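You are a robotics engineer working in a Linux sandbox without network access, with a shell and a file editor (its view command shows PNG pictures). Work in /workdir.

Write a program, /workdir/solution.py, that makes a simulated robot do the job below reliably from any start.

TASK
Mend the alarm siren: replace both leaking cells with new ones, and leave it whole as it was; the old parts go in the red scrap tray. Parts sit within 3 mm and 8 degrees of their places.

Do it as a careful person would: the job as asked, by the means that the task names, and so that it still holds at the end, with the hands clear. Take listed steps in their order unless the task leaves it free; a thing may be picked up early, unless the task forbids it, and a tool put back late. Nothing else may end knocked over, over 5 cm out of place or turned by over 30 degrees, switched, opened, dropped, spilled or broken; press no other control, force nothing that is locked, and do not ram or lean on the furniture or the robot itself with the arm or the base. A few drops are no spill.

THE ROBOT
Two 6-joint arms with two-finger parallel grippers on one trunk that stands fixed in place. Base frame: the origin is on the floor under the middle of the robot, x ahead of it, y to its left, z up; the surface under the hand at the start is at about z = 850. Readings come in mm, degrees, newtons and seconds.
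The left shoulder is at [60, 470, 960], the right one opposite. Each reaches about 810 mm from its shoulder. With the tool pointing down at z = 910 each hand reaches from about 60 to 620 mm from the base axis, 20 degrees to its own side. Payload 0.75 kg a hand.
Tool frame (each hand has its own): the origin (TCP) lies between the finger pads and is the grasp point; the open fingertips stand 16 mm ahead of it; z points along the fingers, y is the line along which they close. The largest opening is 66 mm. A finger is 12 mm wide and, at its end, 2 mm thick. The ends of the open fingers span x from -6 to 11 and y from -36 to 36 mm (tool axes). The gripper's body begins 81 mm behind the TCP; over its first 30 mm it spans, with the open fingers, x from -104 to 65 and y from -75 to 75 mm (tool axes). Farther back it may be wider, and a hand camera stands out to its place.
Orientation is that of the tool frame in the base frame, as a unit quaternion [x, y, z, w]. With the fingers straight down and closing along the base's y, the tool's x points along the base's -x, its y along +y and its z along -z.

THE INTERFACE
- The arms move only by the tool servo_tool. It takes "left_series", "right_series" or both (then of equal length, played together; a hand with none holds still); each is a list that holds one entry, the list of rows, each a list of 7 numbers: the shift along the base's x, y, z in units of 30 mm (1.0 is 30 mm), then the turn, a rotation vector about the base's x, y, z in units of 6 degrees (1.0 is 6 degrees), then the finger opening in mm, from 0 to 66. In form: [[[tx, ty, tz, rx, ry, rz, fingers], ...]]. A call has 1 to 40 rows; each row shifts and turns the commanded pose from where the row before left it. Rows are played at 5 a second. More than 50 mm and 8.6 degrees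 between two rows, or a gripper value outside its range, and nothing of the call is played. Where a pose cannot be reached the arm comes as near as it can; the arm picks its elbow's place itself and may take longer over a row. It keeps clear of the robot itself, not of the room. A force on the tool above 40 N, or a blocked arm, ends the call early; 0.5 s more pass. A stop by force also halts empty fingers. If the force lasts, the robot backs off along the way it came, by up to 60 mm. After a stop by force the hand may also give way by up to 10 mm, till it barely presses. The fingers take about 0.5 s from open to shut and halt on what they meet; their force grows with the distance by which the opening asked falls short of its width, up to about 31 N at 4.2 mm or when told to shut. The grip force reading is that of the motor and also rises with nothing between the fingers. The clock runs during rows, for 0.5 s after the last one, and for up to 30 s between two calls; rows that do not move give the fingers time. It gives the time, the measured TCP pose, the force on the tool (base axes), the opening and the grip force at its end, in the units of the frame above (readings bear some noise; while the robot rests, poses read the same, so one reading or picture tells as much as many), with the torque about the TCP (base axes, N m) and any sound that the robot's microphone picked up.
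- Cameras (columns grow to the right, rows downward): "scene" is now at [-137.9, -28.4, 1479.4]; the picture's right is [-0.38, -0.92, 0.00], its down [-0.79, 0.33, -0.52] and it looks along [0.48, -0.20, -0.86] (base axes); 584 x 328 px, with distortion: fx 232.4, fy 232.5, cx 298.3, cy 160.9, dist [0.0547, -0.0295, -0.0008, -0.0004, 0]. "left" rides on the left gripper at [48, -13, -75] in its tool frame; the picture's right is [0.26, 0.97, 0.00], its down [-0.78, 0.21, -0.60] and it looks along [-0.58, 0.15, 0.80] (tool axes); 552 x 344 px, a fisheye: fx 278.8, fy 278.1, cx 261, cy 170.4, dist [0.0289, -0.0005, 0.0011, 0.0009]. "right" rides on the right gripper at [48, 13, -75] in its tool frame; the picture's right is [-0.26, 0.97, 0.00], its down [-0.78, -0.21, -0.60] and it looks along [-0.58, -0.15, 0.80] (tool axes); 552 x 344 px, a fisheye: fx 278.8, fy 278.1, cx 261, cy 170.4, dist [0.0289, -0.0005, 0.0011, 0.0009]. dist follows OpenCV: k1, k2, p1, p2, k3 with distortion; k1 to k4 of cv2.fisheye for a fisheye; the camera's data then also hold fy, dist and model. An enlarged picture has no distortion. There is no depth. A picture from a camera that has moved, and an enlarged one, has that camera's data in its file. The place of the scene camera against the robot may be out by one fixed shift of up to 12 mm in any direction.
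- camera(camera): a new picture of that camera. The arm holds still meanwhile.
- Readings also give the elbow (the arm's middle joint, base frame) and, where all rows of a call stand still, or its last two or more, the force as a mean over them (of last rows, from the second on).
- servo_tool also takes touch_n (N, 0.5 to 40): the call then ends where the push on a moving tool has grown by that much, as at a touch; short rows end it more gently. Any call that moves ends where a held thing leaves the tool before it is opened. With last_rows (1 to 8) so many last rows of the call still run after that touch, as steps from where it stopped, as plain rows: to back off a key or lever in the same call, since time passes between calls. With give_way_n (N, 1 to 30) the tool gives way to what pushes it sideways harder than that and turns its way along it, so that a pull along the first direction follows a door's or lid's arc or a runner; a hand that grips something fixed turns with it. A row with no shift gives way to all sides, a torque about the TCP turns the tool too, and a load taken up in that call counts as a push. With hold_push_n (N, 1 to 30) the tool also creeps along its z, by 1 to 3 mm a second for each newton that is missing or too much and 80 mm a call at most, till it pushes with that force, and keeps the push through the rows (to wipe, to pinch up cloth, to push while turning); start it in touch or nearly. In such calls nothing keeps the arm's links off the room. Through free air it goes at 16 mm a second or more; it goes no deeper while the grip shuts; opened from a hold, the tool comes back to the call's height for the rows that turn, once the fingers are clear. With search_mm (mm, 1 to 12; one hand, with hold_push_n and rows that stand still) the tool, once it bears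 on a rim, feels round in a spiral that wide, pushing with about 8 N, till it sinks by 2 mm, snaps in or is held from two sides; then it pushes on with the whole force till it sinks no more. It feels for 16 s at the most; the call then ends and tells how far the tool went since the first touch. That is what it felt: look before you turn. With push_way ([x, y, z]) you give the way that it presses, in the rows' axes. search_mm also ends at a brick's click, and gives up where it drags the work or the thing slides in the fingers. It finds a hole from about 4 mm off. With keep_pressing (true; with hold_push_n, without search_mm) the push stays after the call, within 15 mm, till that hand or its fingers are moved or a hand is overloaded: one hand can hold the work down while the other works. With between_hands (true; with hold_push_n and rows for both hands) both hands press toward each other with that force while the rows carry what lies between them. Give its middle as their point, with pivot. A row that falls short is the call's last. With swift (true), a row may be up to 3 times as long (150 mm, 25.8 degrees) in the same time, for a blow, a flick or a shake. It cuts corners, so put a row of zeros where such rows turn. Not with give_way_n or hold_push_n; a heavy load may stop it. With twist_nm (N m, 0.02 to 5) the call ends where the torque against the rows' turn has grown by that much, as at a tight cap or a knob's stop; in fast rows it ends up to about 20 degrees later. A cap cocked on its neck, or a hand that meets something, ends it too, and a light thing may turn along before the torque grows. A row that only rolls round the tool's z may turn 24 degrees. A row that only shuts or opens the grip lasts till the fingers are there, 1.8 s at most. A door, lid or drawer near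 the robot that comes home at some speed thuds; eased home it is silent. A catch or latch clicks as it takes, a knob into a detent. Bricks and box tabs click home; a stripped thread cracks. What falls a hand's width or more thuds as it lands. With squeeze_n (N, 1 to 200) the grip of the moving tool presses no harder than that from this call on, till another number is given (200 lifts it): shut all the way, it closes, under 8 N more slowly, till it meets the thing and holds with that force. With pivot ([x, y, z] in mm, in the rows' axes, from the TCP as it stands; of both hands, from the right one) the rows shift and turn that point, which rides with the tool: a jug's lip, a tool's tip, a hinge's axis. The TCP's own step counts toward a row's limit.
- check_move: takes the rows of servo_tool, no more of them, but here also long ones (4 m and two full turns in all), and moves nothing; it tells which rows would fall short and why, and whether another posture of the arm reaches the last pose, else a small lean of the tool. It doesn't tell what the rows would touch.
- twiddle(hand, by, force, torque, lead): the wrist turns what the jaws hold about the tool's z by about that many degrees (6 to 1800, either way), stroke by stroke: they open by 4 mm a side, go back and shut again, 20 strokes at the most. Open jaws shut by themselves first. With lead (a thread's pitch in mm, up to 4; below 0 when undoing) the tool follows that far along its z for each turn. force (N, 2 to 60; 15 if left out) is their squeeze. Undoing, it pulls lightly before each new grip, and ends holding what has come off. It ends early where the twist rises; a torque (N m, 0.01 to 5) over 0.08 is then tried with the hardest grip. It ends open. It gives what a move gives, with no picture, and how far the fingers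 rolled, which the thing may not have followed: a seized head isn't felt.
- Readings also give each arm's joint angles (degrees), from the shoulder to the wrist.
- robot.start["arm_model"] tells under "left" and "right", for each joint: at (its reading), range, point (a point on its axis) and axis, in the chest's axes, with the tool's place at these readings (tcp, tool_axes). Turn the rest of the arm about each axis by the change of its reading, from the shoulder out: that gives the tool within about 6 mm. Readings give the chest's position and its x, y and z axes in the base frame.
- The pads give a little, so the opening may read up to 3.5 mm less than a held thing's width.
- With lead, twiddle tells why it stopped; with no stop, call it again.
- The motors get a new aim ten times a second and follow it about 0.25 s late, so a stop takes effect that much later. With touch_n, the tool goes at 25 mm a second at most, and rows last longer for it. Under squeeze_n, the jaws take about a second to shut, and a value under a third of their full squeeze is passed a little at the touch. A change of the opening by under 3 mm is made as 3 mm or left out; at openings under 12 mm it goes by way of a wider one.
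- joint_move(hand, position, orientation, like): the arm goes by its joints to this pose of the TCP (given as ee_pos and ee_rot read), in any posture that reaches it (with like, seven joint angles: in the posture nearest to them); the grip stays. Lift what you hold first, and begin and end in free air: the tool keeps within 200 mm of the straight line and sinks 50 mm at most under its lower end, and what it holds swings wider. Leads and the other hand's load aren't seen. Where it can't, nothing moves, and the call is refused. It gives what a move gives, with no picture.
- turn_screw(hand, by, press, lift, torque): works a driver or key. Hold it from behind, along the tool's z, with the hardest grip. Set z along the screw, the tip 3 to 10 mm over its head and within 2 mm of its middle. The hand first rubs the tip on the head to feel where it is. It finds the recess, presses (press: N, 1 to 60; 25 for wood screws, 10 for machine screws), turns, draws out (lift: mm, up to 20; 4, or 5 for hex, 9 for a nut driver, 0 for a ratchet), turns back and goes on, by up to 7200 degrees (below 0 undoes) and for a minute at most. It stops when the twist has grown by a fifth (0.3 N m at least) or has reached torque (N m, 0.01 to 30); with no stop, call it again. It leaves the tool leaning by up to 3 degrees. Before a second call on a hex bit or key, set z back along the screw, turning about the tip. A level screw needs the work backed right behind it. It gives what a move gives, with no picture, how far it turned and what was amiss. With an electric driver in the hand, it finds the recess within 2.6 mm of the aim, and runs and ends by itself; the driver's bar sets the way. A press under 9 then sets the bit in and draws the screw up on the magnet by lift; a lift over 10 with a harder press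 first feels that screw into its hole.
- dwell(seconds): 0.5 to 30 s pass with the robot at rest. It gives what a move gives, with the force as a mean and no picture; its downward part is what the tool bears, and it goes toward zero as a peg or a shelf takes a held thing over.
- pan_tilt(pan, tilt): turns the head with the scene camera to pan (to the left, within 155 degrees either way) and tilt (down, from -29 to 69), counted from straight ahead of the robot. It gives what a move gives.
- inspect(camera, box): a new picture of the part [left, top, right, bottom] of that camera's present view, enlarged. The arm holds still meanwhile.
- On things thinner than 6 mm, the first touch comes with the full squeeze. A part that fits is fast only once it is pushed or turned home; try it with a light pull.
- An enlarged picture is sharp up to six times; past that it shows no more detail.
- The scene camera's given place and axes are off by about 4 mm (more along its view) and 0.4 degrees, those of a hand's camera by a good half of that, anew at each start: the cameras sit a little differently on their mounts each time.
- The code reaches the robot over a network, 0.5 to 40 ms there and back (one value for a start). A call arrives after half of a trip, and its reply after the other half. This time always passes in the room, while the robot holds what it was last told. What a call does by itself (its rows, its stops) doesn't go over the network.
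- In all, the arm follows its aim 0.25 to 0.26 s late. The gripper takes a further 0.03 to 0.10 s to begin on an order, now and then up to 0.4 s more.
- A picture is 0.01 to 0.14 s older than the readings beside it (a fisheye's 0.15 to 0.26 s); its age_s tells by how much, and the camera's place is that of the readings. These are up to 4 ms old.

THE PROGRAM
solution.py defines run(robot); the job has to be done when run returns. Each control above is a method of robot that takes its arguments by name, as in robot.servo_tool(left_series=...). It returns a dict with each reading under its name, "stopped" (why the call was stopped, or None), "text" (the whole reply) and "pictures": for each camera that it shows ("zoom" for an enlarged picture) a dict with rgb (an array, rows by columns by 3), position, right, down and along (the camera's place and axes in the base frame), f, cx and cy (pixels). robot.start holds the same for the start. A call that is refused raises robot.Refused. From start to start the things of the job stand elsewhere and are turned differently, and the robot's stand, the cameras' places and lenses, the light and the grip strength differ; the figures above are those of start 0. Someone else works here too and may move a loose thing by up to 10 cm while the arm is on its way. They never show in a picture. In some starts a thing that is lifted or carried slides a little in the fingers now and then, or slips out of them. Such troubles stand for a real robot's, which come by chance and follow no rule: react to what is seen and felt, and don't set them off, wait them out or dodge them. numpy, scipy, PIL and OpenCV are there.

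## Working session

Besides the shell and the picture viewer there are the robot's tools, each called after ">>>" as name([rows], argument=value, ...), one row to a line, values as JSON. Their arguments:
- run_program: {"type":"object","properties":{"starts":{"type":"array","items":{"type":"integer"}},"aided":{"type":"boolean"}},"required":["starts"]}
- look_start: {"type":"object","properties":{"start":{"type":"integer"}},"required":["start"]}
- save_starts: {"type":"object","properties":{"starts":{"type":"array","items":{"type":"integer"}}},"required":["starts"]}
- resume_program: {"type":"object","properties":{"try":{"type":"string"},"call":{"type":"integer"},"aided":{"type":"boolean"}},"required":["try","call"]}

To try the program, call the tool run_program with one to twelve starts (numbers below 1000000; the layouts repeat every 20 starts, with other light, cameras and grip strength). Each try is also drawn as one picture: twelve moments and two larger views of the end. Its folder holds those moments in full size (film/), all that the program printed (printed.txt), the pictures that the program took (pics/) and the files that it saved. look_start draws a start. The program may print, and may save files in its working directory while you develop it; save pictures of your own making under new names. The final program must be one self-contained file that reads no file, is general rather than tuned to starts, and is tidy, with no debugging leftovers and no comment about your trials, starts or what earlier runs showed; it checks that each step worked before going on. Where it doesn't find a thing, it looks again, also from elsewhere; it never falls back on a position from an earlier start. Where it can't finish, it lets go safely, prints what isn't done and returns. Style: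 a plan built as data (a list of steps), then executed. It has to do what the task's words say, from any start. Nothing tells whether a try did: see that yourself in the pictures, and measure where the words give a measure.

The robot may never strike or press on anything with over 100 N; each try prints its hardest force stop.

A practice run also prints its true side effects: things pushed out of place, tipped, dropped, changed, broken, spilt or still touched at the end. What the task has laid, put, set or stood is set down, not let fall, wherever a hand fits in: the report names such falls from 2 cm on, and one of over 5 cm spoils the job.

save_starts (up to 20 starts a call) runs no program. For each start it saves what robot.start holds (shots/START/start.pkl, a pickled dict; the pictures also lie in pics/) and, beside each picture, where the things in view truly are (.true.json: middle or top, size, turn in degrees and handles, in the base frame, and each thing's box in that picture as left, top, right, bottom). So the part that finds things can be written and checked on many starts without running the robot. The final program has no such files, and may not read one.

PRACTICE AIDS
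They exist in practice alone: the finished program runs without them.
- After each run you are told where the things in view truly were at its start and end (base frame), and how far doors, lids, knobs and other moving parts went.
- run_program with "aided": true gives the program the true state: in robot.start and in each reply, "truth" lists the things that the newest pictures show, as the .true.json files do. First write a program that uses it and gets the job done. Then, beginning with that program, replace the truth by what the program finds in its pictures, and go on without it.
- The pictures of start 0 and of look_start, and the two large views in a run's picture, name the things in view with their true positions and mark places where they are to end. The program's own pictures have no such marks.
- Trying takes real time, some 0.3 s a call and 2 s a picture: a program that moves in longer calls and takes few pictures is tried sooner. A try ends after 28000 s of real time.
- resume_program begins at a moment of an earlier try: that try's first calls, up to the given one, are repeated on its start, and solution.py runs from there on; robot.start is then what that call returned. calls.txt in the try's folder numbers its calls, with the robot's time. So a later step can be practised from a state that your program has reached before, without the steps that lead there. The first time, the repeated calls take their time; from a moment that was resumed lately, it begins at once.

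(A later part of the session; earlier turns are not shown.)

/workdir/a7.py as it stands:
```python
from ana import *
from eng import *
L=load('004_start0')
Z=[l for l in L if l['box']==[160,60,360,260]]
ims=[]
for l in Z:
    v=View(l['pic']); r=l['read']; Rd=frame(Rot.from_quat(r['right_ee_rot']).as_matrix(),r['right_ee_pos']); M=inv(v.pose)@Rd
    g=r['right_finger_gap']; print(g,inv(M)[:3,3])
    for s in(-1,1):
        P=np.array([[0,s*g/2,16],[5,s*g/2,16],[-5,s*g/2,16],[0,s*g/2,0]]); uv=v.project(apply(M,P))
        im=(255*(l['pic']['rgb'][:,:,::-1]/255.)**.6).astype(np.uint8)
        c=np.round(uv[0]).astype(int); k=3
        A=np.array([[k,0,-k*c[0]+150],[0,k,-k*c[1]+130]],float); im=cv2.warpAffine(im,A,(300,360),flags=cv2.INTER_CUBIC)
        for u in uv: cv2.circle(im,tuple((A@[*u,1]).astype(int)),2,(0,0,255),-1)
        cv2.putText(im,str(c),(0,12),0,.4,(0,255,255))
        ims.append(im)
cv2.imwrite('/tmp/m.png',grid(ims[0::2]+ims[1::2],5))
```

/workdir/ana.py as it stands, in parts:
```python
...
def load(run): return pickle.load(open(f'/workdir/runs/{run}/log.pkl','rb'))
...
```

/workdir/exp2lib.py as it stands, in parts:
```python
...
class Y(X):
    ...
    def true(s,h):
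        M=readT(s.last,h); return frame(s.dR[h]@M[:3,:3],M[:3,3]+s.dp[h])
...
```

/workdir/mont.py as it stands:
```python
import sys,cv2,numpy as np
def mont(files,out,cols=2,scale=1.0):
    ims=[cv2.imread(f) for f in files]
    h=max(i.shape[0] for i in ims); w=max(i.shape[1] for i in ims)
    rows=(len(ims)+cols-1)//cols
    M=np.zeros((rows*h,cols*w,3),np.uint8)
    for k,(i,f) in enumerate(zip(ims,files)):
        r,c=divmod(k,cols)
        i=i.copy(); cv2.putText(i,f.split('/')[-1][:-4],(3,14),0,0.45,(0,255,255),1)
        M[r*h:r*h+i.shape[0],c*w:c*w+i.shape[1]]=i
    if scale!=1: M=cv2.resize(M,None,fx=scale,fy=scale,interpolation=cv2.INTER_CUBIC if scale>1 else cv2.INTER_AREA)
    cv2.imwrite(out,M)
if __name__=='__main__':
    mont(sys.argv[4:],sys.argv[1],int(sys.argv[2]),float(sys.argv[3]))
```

View /tmp/m.png

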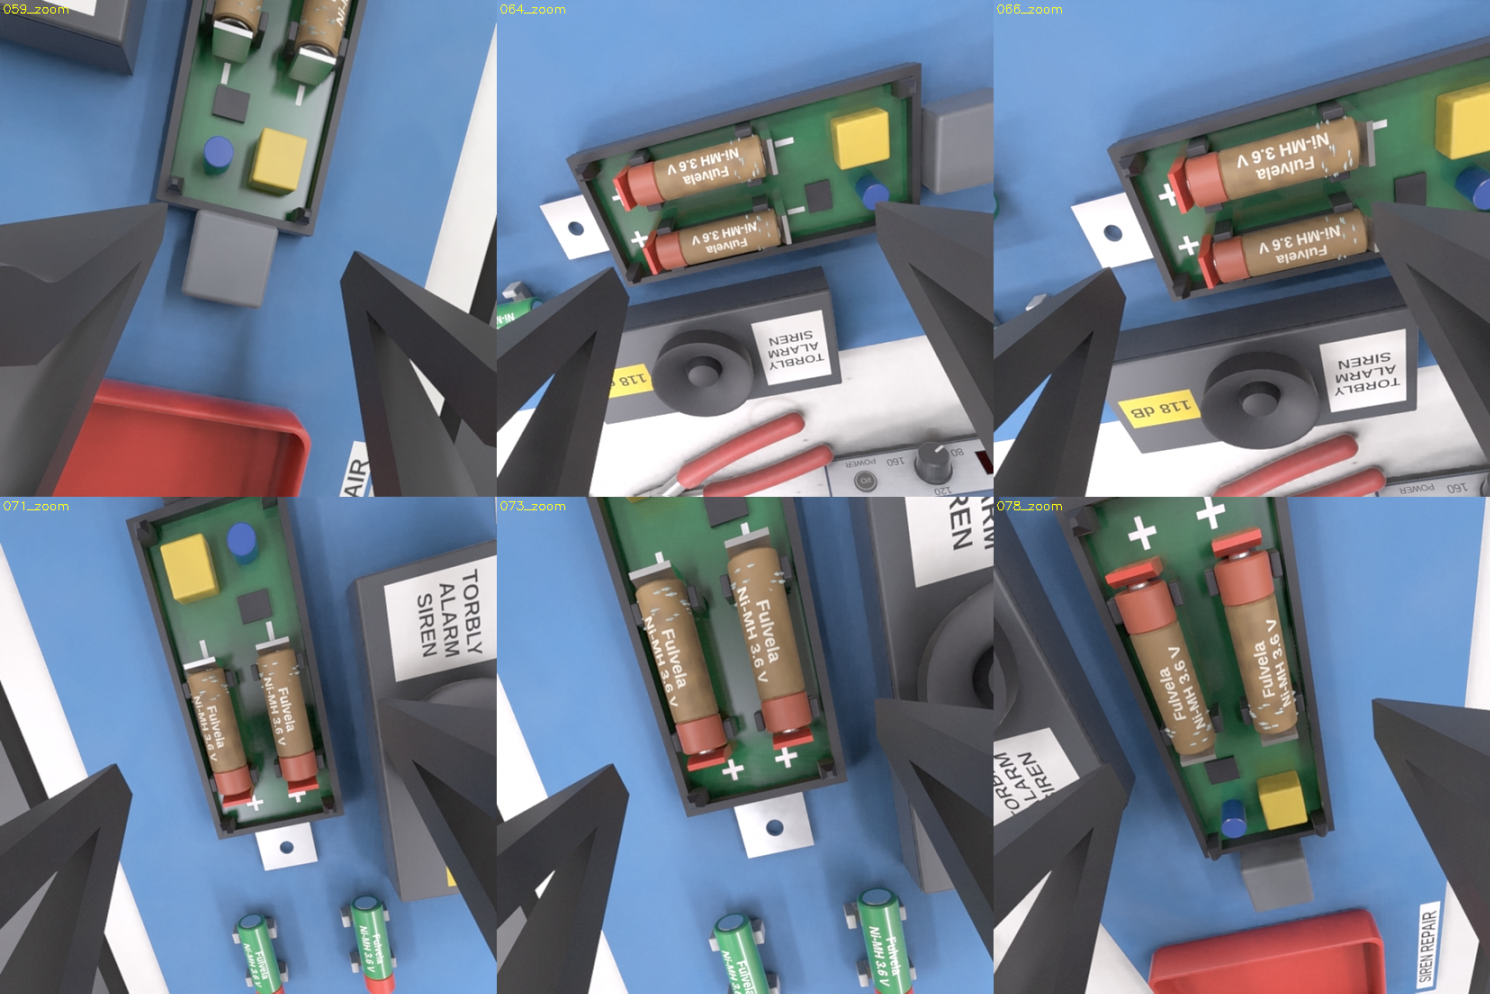

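```bash
cd /workdir; python - <<'E'
import json,pickle,numpy as np
for i in [0,1,3,4,9,13,14,17]:
    t=json.load(open(f'shots/{i}/pics/000_scene.true.json'))
    t=t if isinstance(t,list) else t.get('things',t)
    s=pickle.load(open(f'shots/{i}/start.pkl','rb'))
    c=[x for x in t if x['name']=='siren cover'][0]['centre']
    print(i,c,'L',s['left_ee_pos'],'R',s['right_ee_pos'])
    for x in t:
        if 'centre' in x and not any(k in x['name'] for k in('siren cover','cell','base','tray','kit board')):
            p=x['centre']; X,Y=-(p[1]-c[1]),p[0]-c[0]
            if abs(X)<700 and Y<260: print('    ',x['name'],(X,Y),x['size'],x['yaw'],x.get('foot_top_z'))
s=pickle.load(open(f'shots/0/start.pkl','rb'))
print(s['arm_model']); print(s.keys())
E
```

```text
0 [317.0, -30.0, 887.0] L [274.1, 94.5, 1067.0] R [337.8, -247.4, 1108.2]Traceback (most recent call last):
  File "<stdin>", line 11, in <module>
KeyError: 'size'
```

```bash
cd /workdir; python mont.py /tmp/m.png 3 0.9 shots/{0,1,3,4,9,13,14,17,7}/pics/000_scene.png; cat runs/011_start0/calls.txt | cut -c1-150 | head -20
```

```text
1 1.3 s pan_tilt
2 5.4 s servo_tool
3 9.5 s servo_tool
4 9.5 s inspect
5 11.3 s servo_tool
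6 12.4 s servo_tool
7 12.4 s inspect
8 13.9 s servo_tool
9 15.4 s servo_tool
10 16.9 s servo_tool
11 18.4 s servo_tool
12 20.7 s servo_tool
13 21.8 s servo_tool
14 21.9 s inspect
15 23.4 s servo_tool
16 23.4 s inspect
17 24.9 s servo_tool
18 26.4 s servo_tool
19 27.5 s servo_tool
20 28.6 s servo_tool
```

View /tmp/m.png

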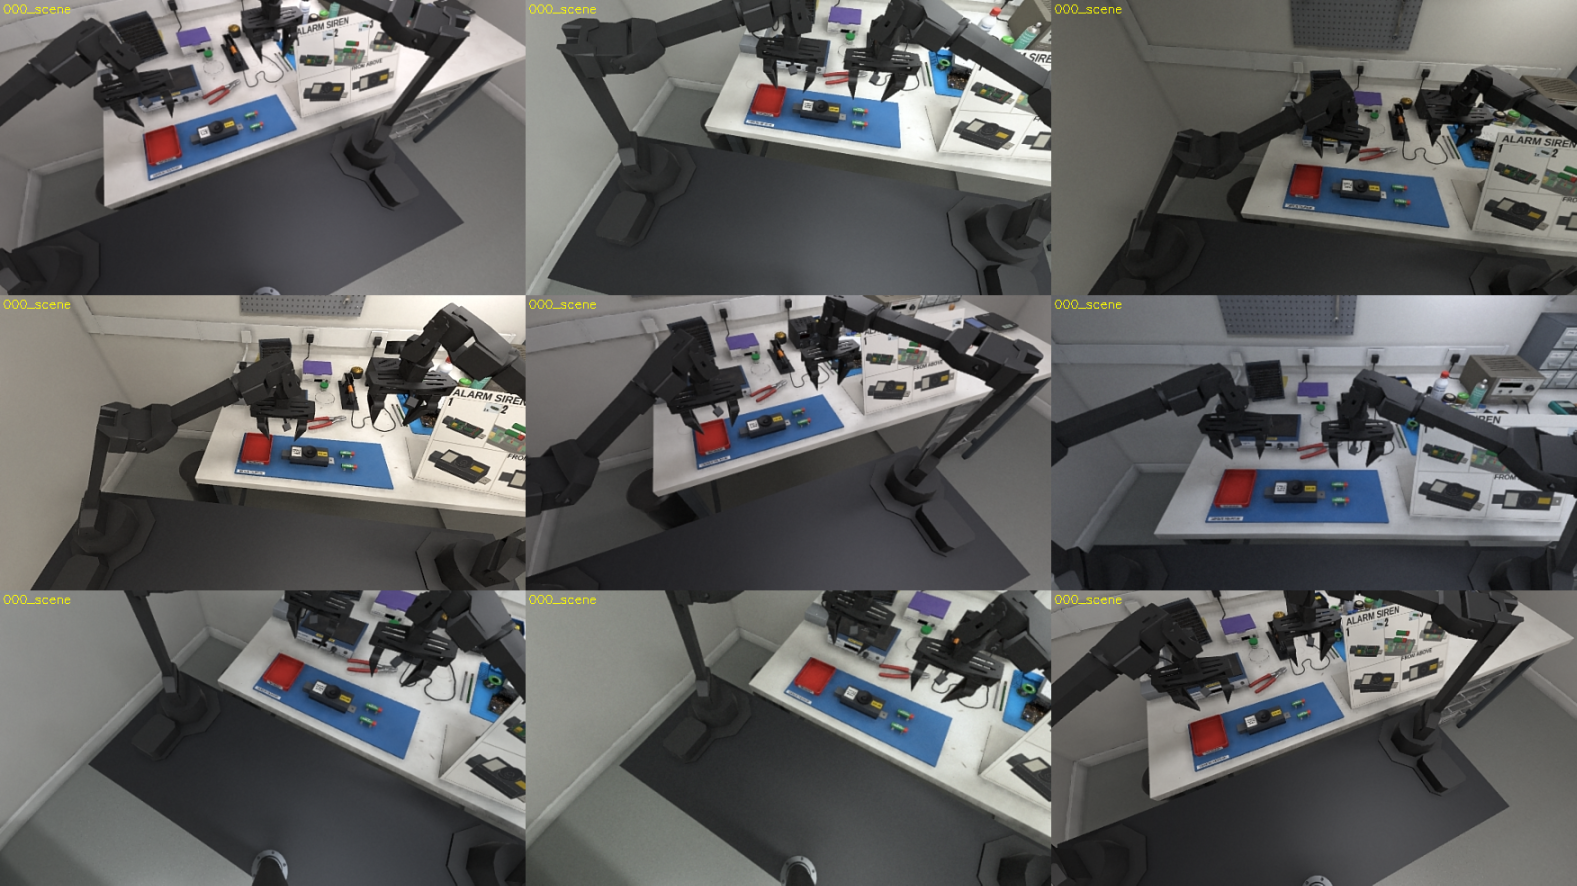

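```bash
cd /workdir; python - <<'E'
import json,pickle,numpy as np
for i in range(20):
    t=json.load(open(f'shots/{i}/pics/000_scene.true.json'))
    t=t if isinstance(t,list) else t.get('things',t)
    s=pickle.load(open(f'shots/{i}/start.pkl','rb'))
    c=[x for x in t if x['name']=='siren cover'][0]['centre']
    print(i,c,'L',s['left_ee_pos'],'R',s['right_ee_pos'],s['chest position'])
    for x in t:
        if 'centre' in x and 'size' in x and not any(k in x['name'] for k in('siren cover','cell','base','tray','kit board')):
            p=x['centre']; X,Y=-(p[1]-c[1]),p[0]-c[0]
            if abs(X)<700 and Y<300 and i in(0,9,13): print('    ',x['name'],(X,Y),x['size'],x['yaw'],x.get('foot_top_z'))
s=pickle.load(open(f'shots/0/start.pkl','rb'))
print(s['arm_model']['right']); print(s.keys())
E
```

```text
0 [317.0, -30.0, 887.0] L [274.1, 94.5, 1067.0] R [337.8, -247.4, 1108.2] [-0.1, 0.1, 959.9]
     pliers (79.0, 196.0) [173.0, 40.0, 16.0] -70.0 [848.0, 867.0]
     siren leaflet (521.0, 42.0) [420.0, 193.0, 265.0] -92.0 [850.0, 1115.0]
     board preheater (-120.0, 283.0) [230.0, 160.0, 50.0] -90.0 [850.0, 900.0]
     flux brush (372.0, 281.0) [136.0, 8.0, 7.0] 2.0 [849.0, 858.0]
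     lacquer brush (392.0, 281.0) [136.0, 8.0, 7.0] 2.0 [849.0, 858.0]
1 [367.0, 20.0, 887.0] L [272.7, 95.9, 1066.8] R [276.4, -84.1, 1066.1] [-0.1, 0.2, 960.0]
2 [317.0, -30.0, 887.0] L [284.1, 57.7, 1066.1] R [305.6, -179.0, 1121.5] [-0.1, -0.1, 960.0]
3 [317.0, -80.0, 887.0] L [288.0, 20.8, 1065.4] R [379.7, -299.7, 1068.2] [0.0, -0.0, 959.9]
4 [367.0, -80.0, 887.0] L [288.0, 26.1, 1066.0] R [275.3, -223.3, 1156.2] [0.0, -0.0, 959.9]
5 [317.0, -80.0, 887.0] L [283.9, 54.3, 1065.8] R [281.6, -215.7, 1152.0] [-0.1, -0.1, 960.1]
6 [317.0, -30.0, 887.0] L [271.6, 101.1, 1066.9] R [352.5, -224.8, 1068.0] [-0.1, 0.0, 960.0]
7 [317.0, -30.0, 887.0] L [279.3, 75.0, 1066.8] R [292.7, -199.4, 1105.8] [-0.2, -0.0, 960.0]
8 [317.0, -80.0, 887.0] L [283.1, 57.8, 1066.5] R [421.3, -405.5, 1068.2] [0.1, 0.1, 959.9]
9 [417.0, -130.0, 887.0] L [289.1, 12.7, 1065.0] R [341.0, -306.3, 1068.7] [-0.1, -0.1, 960.0]
     pliers (79.0, 196.0) [173.0, 40.0, 16.0] -70.0 [848.0, 867.0]
     siren leaflet (580.0, 30.0) [420.0, 193.0, 265.0] -91.0 [850.0, 1115.0]
10 [317.0, -30.0, 887.0] L [280.9, 70.6, 1086.6] R [317.0, -156.0, 1067.2] [0.0, -0.0, 959.9]
11 [317.0, -30.0, 887.0] L [274.4, 92.0, 1066.7] R [302.8, -182.5, 1068.3] [-0.2, -0.0, 960.0]
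12 [317.0, -80.0, 887.0] L [285.6, 48.0, 1088.5] R [344.4, -236.8, 1067.5] [0.2, 0.0, 960.2]
13 [317.0, 70.0, 887.0] L [303.1, 182.8, 1067.5] R [277.8, -79.6, 1066.8] [-0.0, -0.1, 960.1]
     pliers (78.0, 196.0) [173.0, 40.0, 16.0] -70.0 [848.0, 867.0]
     board preheater (-120.0, 283.0) [230.0, 160.0, 50.0] -90.0 [850.0, 900.0]
     siren leaflet (545.0, 23.0) [420.0, 193.0, 265.0] -92.0 [850.0, 1115.0]
     flux brush (372.0, 281.0) [136.0, 8.0, 7.0] 2.0 [849.0, 858.0]
14 [317.0, 70.0, 887.0] L [307.5, 175.5, 1067.2] R [285.8, -38.1, 1065.9] [-0.0, -0.0, 960.1]
15 [317.0, -30.0, 887.0] L [274.9, 91.9, 1066.7] R [310.3, -170.0, 1067.4] [0.1, 0.3, 960.3]
16 [317.0, -30.0, 887.0] L [272.6, 98.4, 1066.6] R [312.9, -165.3, 1066.8] [0.0, 0.1, 960.2]
17 [317.0, 70.0, 887.0] L [313.2, 165.6, 1067.8] R [281.0, -64.0, 1066.5] [0.0, 0.1, 959.9]
18 [367.0, -80.0, 887.0] L [288.5, 16.0, 1065.3] R [346.7, -233.8, 1068.3] [-0.0, -0.1, 959.9]
19 [317.0, -30.0, 887.0] L [279.0, 78.1, 1107.5] R [304.3, -180.7, 1068.0] [0.2, 0.1, 959.9]
{'at': [38.72, 0.87, 0.0, 79.76, -0.01, 100.59, 38.58], 'range': [[-175.0, 175.0], [-104.0, 70.0], [0.0, 0.0], [2.0, 178.0], [-175.0, 175.0], [-105.0, 126.0], [-175.0, 175.0]], 'point': [[60.0, -470.0, -48.0], [60.0, -470.0, 0.0], [60.0, -470.0, 0.0], [110.0, -429.9, 299.1], [264.0, -306.5, 331.6], [341.0, -244.7, 347.9], [339.2, -246.2, 243.2]], 'axis': [[0.0, 0.0, 1.0], [-0.6255, 0.7802, 0.0], [0.0, 0.0, 0.0], [-0.6255, 0.7802, 0.0], [0.7698, 0.6172, 0.1628], [-0.6255, 0.7802, -0.0001], [-0.0166, -0.0135, -0.9998]], 'slides': [False, False, False, False, False, False, False], 'tcp': [337.7, -247.4, 148.2], 'tool_axes': [[-0.9999, -0.0015, 0.0158], [-0.0018, 0.9999, -0.0134], [-0.0158, -0.0134, -0.9998]]}
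dict_keys(['stopped', 'text', 'time', 'left_ee_pos', 'left_ee_rot', 'left_wrist_force', 'left_ft_torque', 'left_finger_gap', 'left_grip_force', 'left_joint angles', 'left_elbow', 'right_ee_pos', 'right_ee_rot', 'right_wrist_force', 'right_ft_torque', 'right_finger_gap', 'right_grip_force', 'right_joint angles', 'right_elbow', 'chest position', 'chest axes', 'head pan, tilt', 'pictures', 'arm_model'])
```

```bash
cd /workdir; python a8.py | head -12; cp /tmp/m.png /tmp/m1.png; python a7.py
```

```text
[[ -0.26  -0.78  -0.58  48.6 ]
 [  0.97  -0.21  -0.15  11.17]
 [ -0.    -0.6    0.8  -76.2 ]
 [  0.     0.     0.     1.  ]]
[5.094, 1.371, 0.084, 0.234, 0.4, -2.491, 2.35, 3.848] 0.4396183440525783
[4.962, 1.593, 0.18, 0.208, 0.436, -2.53, 2.376, 3.776] 0.22484369150504013
[4.954, 1.576, 0.19, 0.205, 0.441, -2.532, 2.391, 3.749] 0.19458453982298585
[4.952, 1.596, 0.194, 0.206, 0.44, -2.518, 2.404, 3.727] 0.17458595719427225
[ 46.08  13.58 -72.48]
0 [ 47.5 -12.7 -74.9] [-0.577, 0.151, 0.803] 278.8 261.0 170.4 [ 46.3  11.5 -75.9] [-0.577, -0.153, 0.803] 278.8 261.0 170.4
2 [ 47.8 -12.5 -74.8] [-0.576, 0.154, 0.803] 278.8 261.0 170.4 [ 49.   14.1 -76.2] [-0.575, -0.153, 0.803] 278.8 261.0 170.4
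4 [ 47.6 -12.4 -74.6] [-0.576, 0.152, 0.803] 278.8 261.0 170.4 [ 46.3  12.3 -75.5] [-0.576, -0.153, 0.803] 278.8 261.0 170.4
66.0 [ 48.72  10.98 -76.36]
50.0 [ 48.62  10.98 -76.26]
29.9 [ 48.49  11.31 -76.15]
13.9 [ 48.59  11.41 -76.05]
0.0 [ 48.69  11.31 -76.15]
```

View /tmp/m1.png

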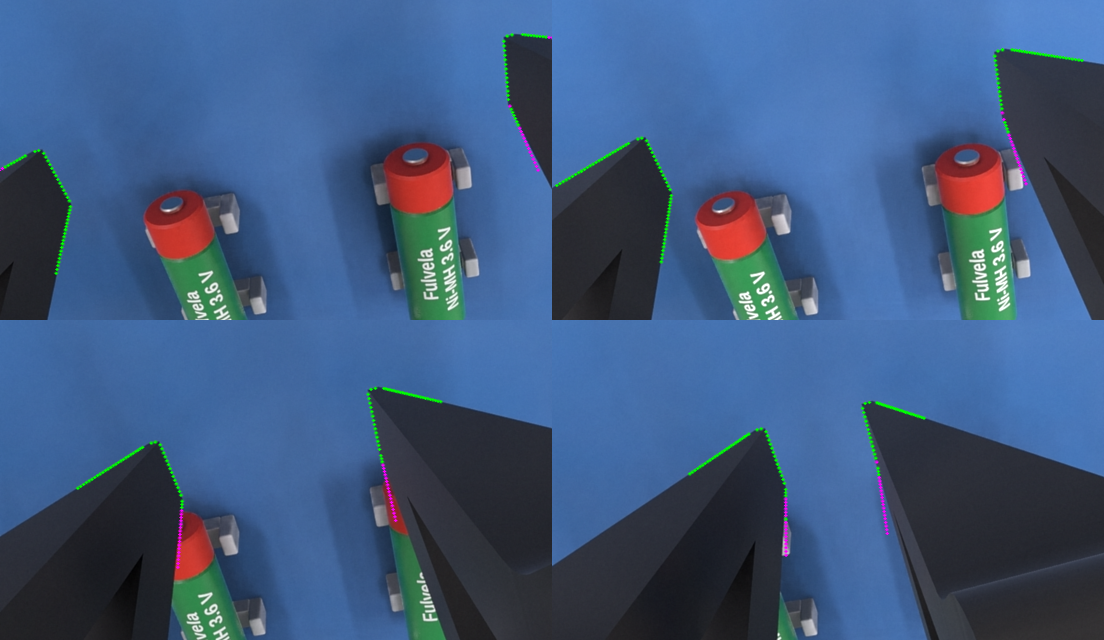

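View /tmp/m.png

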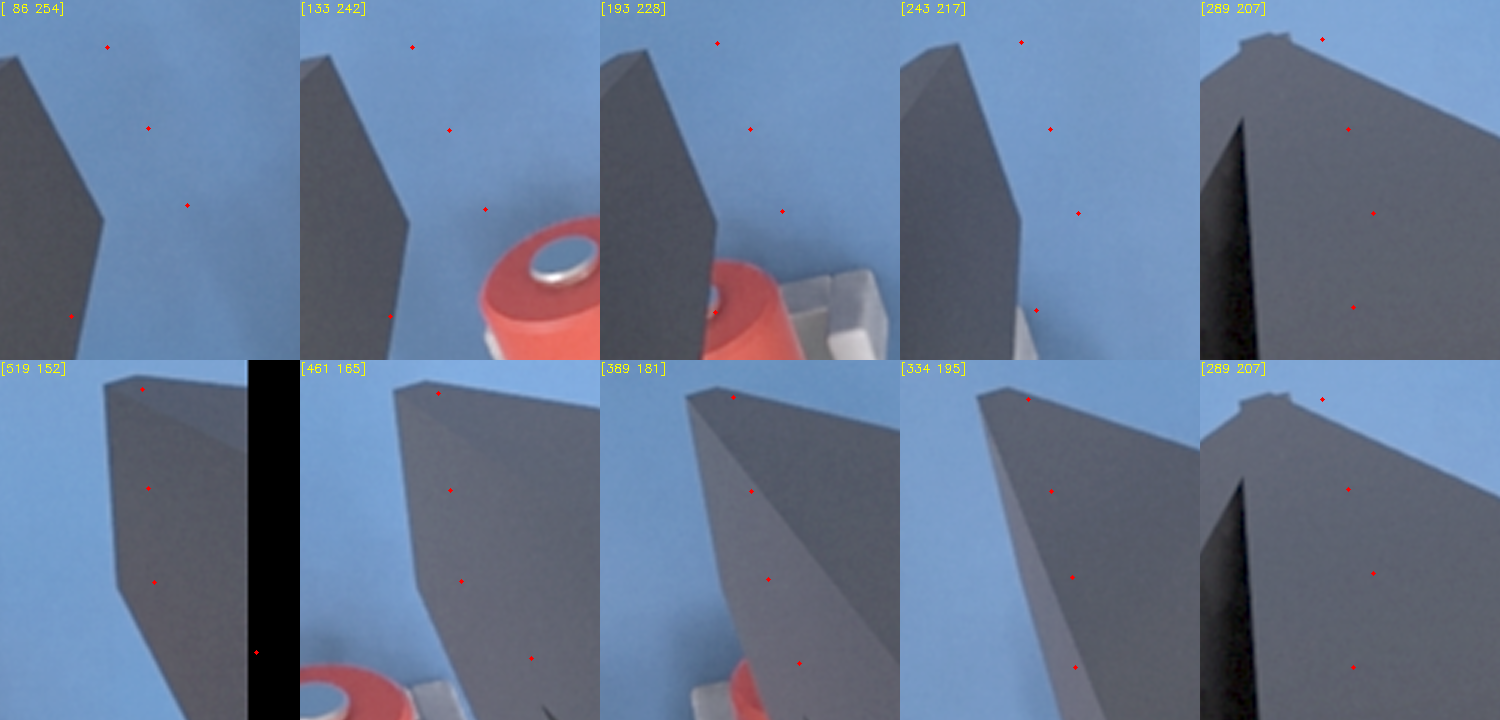

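```bash
cd /workdir; cat > a9.py <<'E'
from ana import *
from eng import *
def lc(c):
    l=np.log(np.array(c,float)+12); return np.array([l[0]-l[1],l[1]-l[2],l.mean()])
for i in range(20):
    s=pickle.load(open(f'shots/{i}/start.pkl','rb')); o=[]
    for cam in('scene','left','right'):
        im=s['pictures'][cam]['rgb'].reshape(-1,3).astype(float); l=np.log(im+12)
        blue=(l[:,2]-l[:,0]>.45); red=(l[:,0]-l[:,1]>.6); w=(abs(l[:,0]-l[:,2])<.25)&(l.mean(1)>np.percentile(l.mean(1),90))
        o+=[cam[0],*[lc(np.median(im[m],0)) if m.sum()>50 else '-' for m in(blue,red,w)]]
    print(i,*o[:8])
im=cv2.imread('runs/011_start0/pics/073_zoom.png')[:,:,::-1]
for n,(x,y) in dict(brown=(205,220),brown2=(275,90),cap=(235,265),plate=(330,268),pcb=(200,20),pcb2=(255,200),pcb3=(310,290),board=(100,150),tab=(330,380),green=(405,480),cover=(500,400),label=(470,80),finger=(100,330)).items(): print(n,im[y,x],lc(im[y-1:y+2,x-1:x+2].mean((0,1))))
im=cv2.imread('runs/011_start0/pics/071_zoom.png')[:,:,::-1]
for n,(x,y) in dict(yel=(208,80),capac=(268,45),redcap=(420,540)).items(): print(n,im[y,x],lc(im[y-1:y+2,x-1:x+2].mean((0,1))))
im=cv2.imread('runs/011_start0/pics/078_zoom.png')[:,:,::-1]
for n,(x,y) in dict(tray=(300,530),rim=(300,475),block=(310,420)).items(): print(n,im[y,x],lc(im[y-1:y+2,x-1:x+2].mean((0,1))))
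E
python a9.py; python mont.py /tmp/m.png 3 0.9 runs/011_start0/pics/{005,009,017,020,061}_zoom.png runs/011_start0/pics/000_right.png
```

```text
0 s [-0.38 -0.38  4.73] [1.09 0.06 4.3 ] [0.03 0.01 5.42] l [-0.41 -0.35  4.86] [1.09 0.08 4.48] [0.02 0.01 5.49]
1 s [-0.44 -0.34  4.84] [1.04 0.1  4.32] [-0.    0.02  5.5 ] l [-0.47 -0.33  4.89] [1.05 0.09 4.41] [-0.03 -0.    5.52]
2 s [-0.42 -0.37  4.72] [1.06 0.08 4.28] [-0.01  0.01  5.44] l [-0.41 -0.38  4.81] [1.1  0.07 4.4 ] [0.   0.   5.47]
3 s [-0.42 -0.33  4.43] [1.04 0.11 3.95] [0.01 0.05 5.15] l [-0.4  -0.37  4.69] [1.09 0.08 4.29] [0.02 0.02 5.36]
4 s [-0.39 -0.32  4.76] [1.09 0.13 4.25] [0.03 0.05 5.49] l [-0.41 -0.29  4.91] [1.09 0.14 4.41] [0.   0.02 5.51]
5 s [-0.42 -0.35  4.69] [1.07 0.1  4.27] [0.02 0.04 5.44] l [-0.39 -0.33  4.92] [1.09 0.1  4.59] [0.   0.01 5.58]
6 s [-0.46 -0.37  4.53] [1.04 0.07 4.08] [-0.02  0.02  5.21] l [-0.44 -0.36  4.76] [1.06 0.08 4.34] [-0.01  0.01  5.37]
7 s [-0.39 -0.36  4.52] [1.08 0.07 4.1 ] [0.02 0.03 5.26] l [-0.34 -0.16  5.36] [0.78 0.1  5.04] -
8 s [-0.41 -0.36  4.64] [1.06 0.11 4.23] [0.02 0.03 5.32] l [-0.39 -0.33  4.93] [1.09 0.09 4.6 ] [0.   0.03 5.58]
9 s [-0.39 -0.38  4.6 ] [1.06 0.06 4.23] [0.02 0.   5.32] l [-0.37 -0.35  4.83] [1.11 0.07 4.49] [0.04 0.02 5.52]
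10 s [-0.39 -0.34  4.66] [1.11 0.11 4.22] [0.05 0.04 5.44] l [-0.35 -0.32  4.83] [1.14 0.12 4.47] [0.05 0.04 5.52]
11 s [-0.37 -0.33  4.62] [1.08 0.13 4.19] [0.04 0.06 5.3 ] l [-0.36 -0.3   4.89] [1.13 0.17 4.5 ] [0.03 0.08 5.54]
12 s [-0.39 -0.37  4.57] [1.06 0.09 4.2 ] [0.03 0.02 5.29] l [-0.4  -0.34  4.81] [1.07 0.08 4.47] [0.02 0.03 5.46]
13 s [-0.43 -0.4   4.48] [1.07 0.02 4.09] [-0.02 -0.04  5.3 ] l [-0.41 -0.43  4.68] [1.07 0.02 4.39] [ 0.   -0.04  5.4 ]
14 s [-0.45 -0.38  4.61] [1.06 0.06 4.23] [0.   0.01 5.28] l [-0.41 -0.35  4.86] [1.05 0.09 4.6 ] [0.   0.02 5.58]
15 s [-0.39 -0.32  4.51] [1.08 0.12 4.08] [0.04 0.06 5.21] l [-0.39 -0.34  4.68] [1.13 0.1  4.29] [0.04 0.05 5.35]
16 s [-0.38 -0.31  4.79] [1.12 0.11 4.36] [0.05 0.05 5.45] l [-0.38 -0.31  4.9 ] [1.1  0.13 4.55] [0.   0.03 5.57]
17 s [-0.47 -0.32  4.72] [1.04 0.12 4.32] [-0.01  0.04  5.36] l [-0.4  -0.34  4.63] [1.06 0.11 4.36] [0.01 0.03 5.34]
18 s [-0.36 -0.31  4.85] [1.1  0.13 4.37] [0.   0.01 5.58] l [-0.43 -0.31  4.57] [1.09 0.15 4.1 ] [0.01 0.05 5.22]
19 s [-0.45 -0.35  4.7 ] [1.03 0.08 4.31] [-0.03  0.03  5.39] l [-0.44 -0.37  4.72] [1.04 0.05 4.37] [-0.01  0.    5.39]
brown [144 111  82] [0.24 0.26 4.81]
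brown2 [151 119  88] [0.21 0.26 4.85]
cap [141  66  55] [0.67 0.15 4.53]
plate [94 15 10] [1.2  0.16 3.9 ]
pcb [53 98 65] [-0.53  0.36  4.4 ]
pcb2 [67 75 74] [-0.1   0.02  4.42]
pcb3 [253 254 254] [-0.02  0.01  5.41]
board [ 82 135 205] [-0.45 -0.39  4.97]
tab [199 195 205] [ 0.02 -0.05  5.35]
green [36 69 93] [-0.49 -0.21  4.41]
cover [35 40 49] [-0.08 -0.16  3.96]
label [205 198 199] [ 0.03 -0.    5.36]
finger [31 29 32] [ 0.06 -0.08  3.76]
yel [224 186  78] [0.18 0.79 5.07]
capac [ 52  78 167] [-0.35 -0.69  4.62]
redcap [242  84  77] [0.95 0.08 4.88]
tray [211  59  54] [1.14 0.07 4.62]
rim [37 55 88] [-0.27 -0.4   4.25]
block [88 89 97] [-0.01 -0.07  4.64]
```

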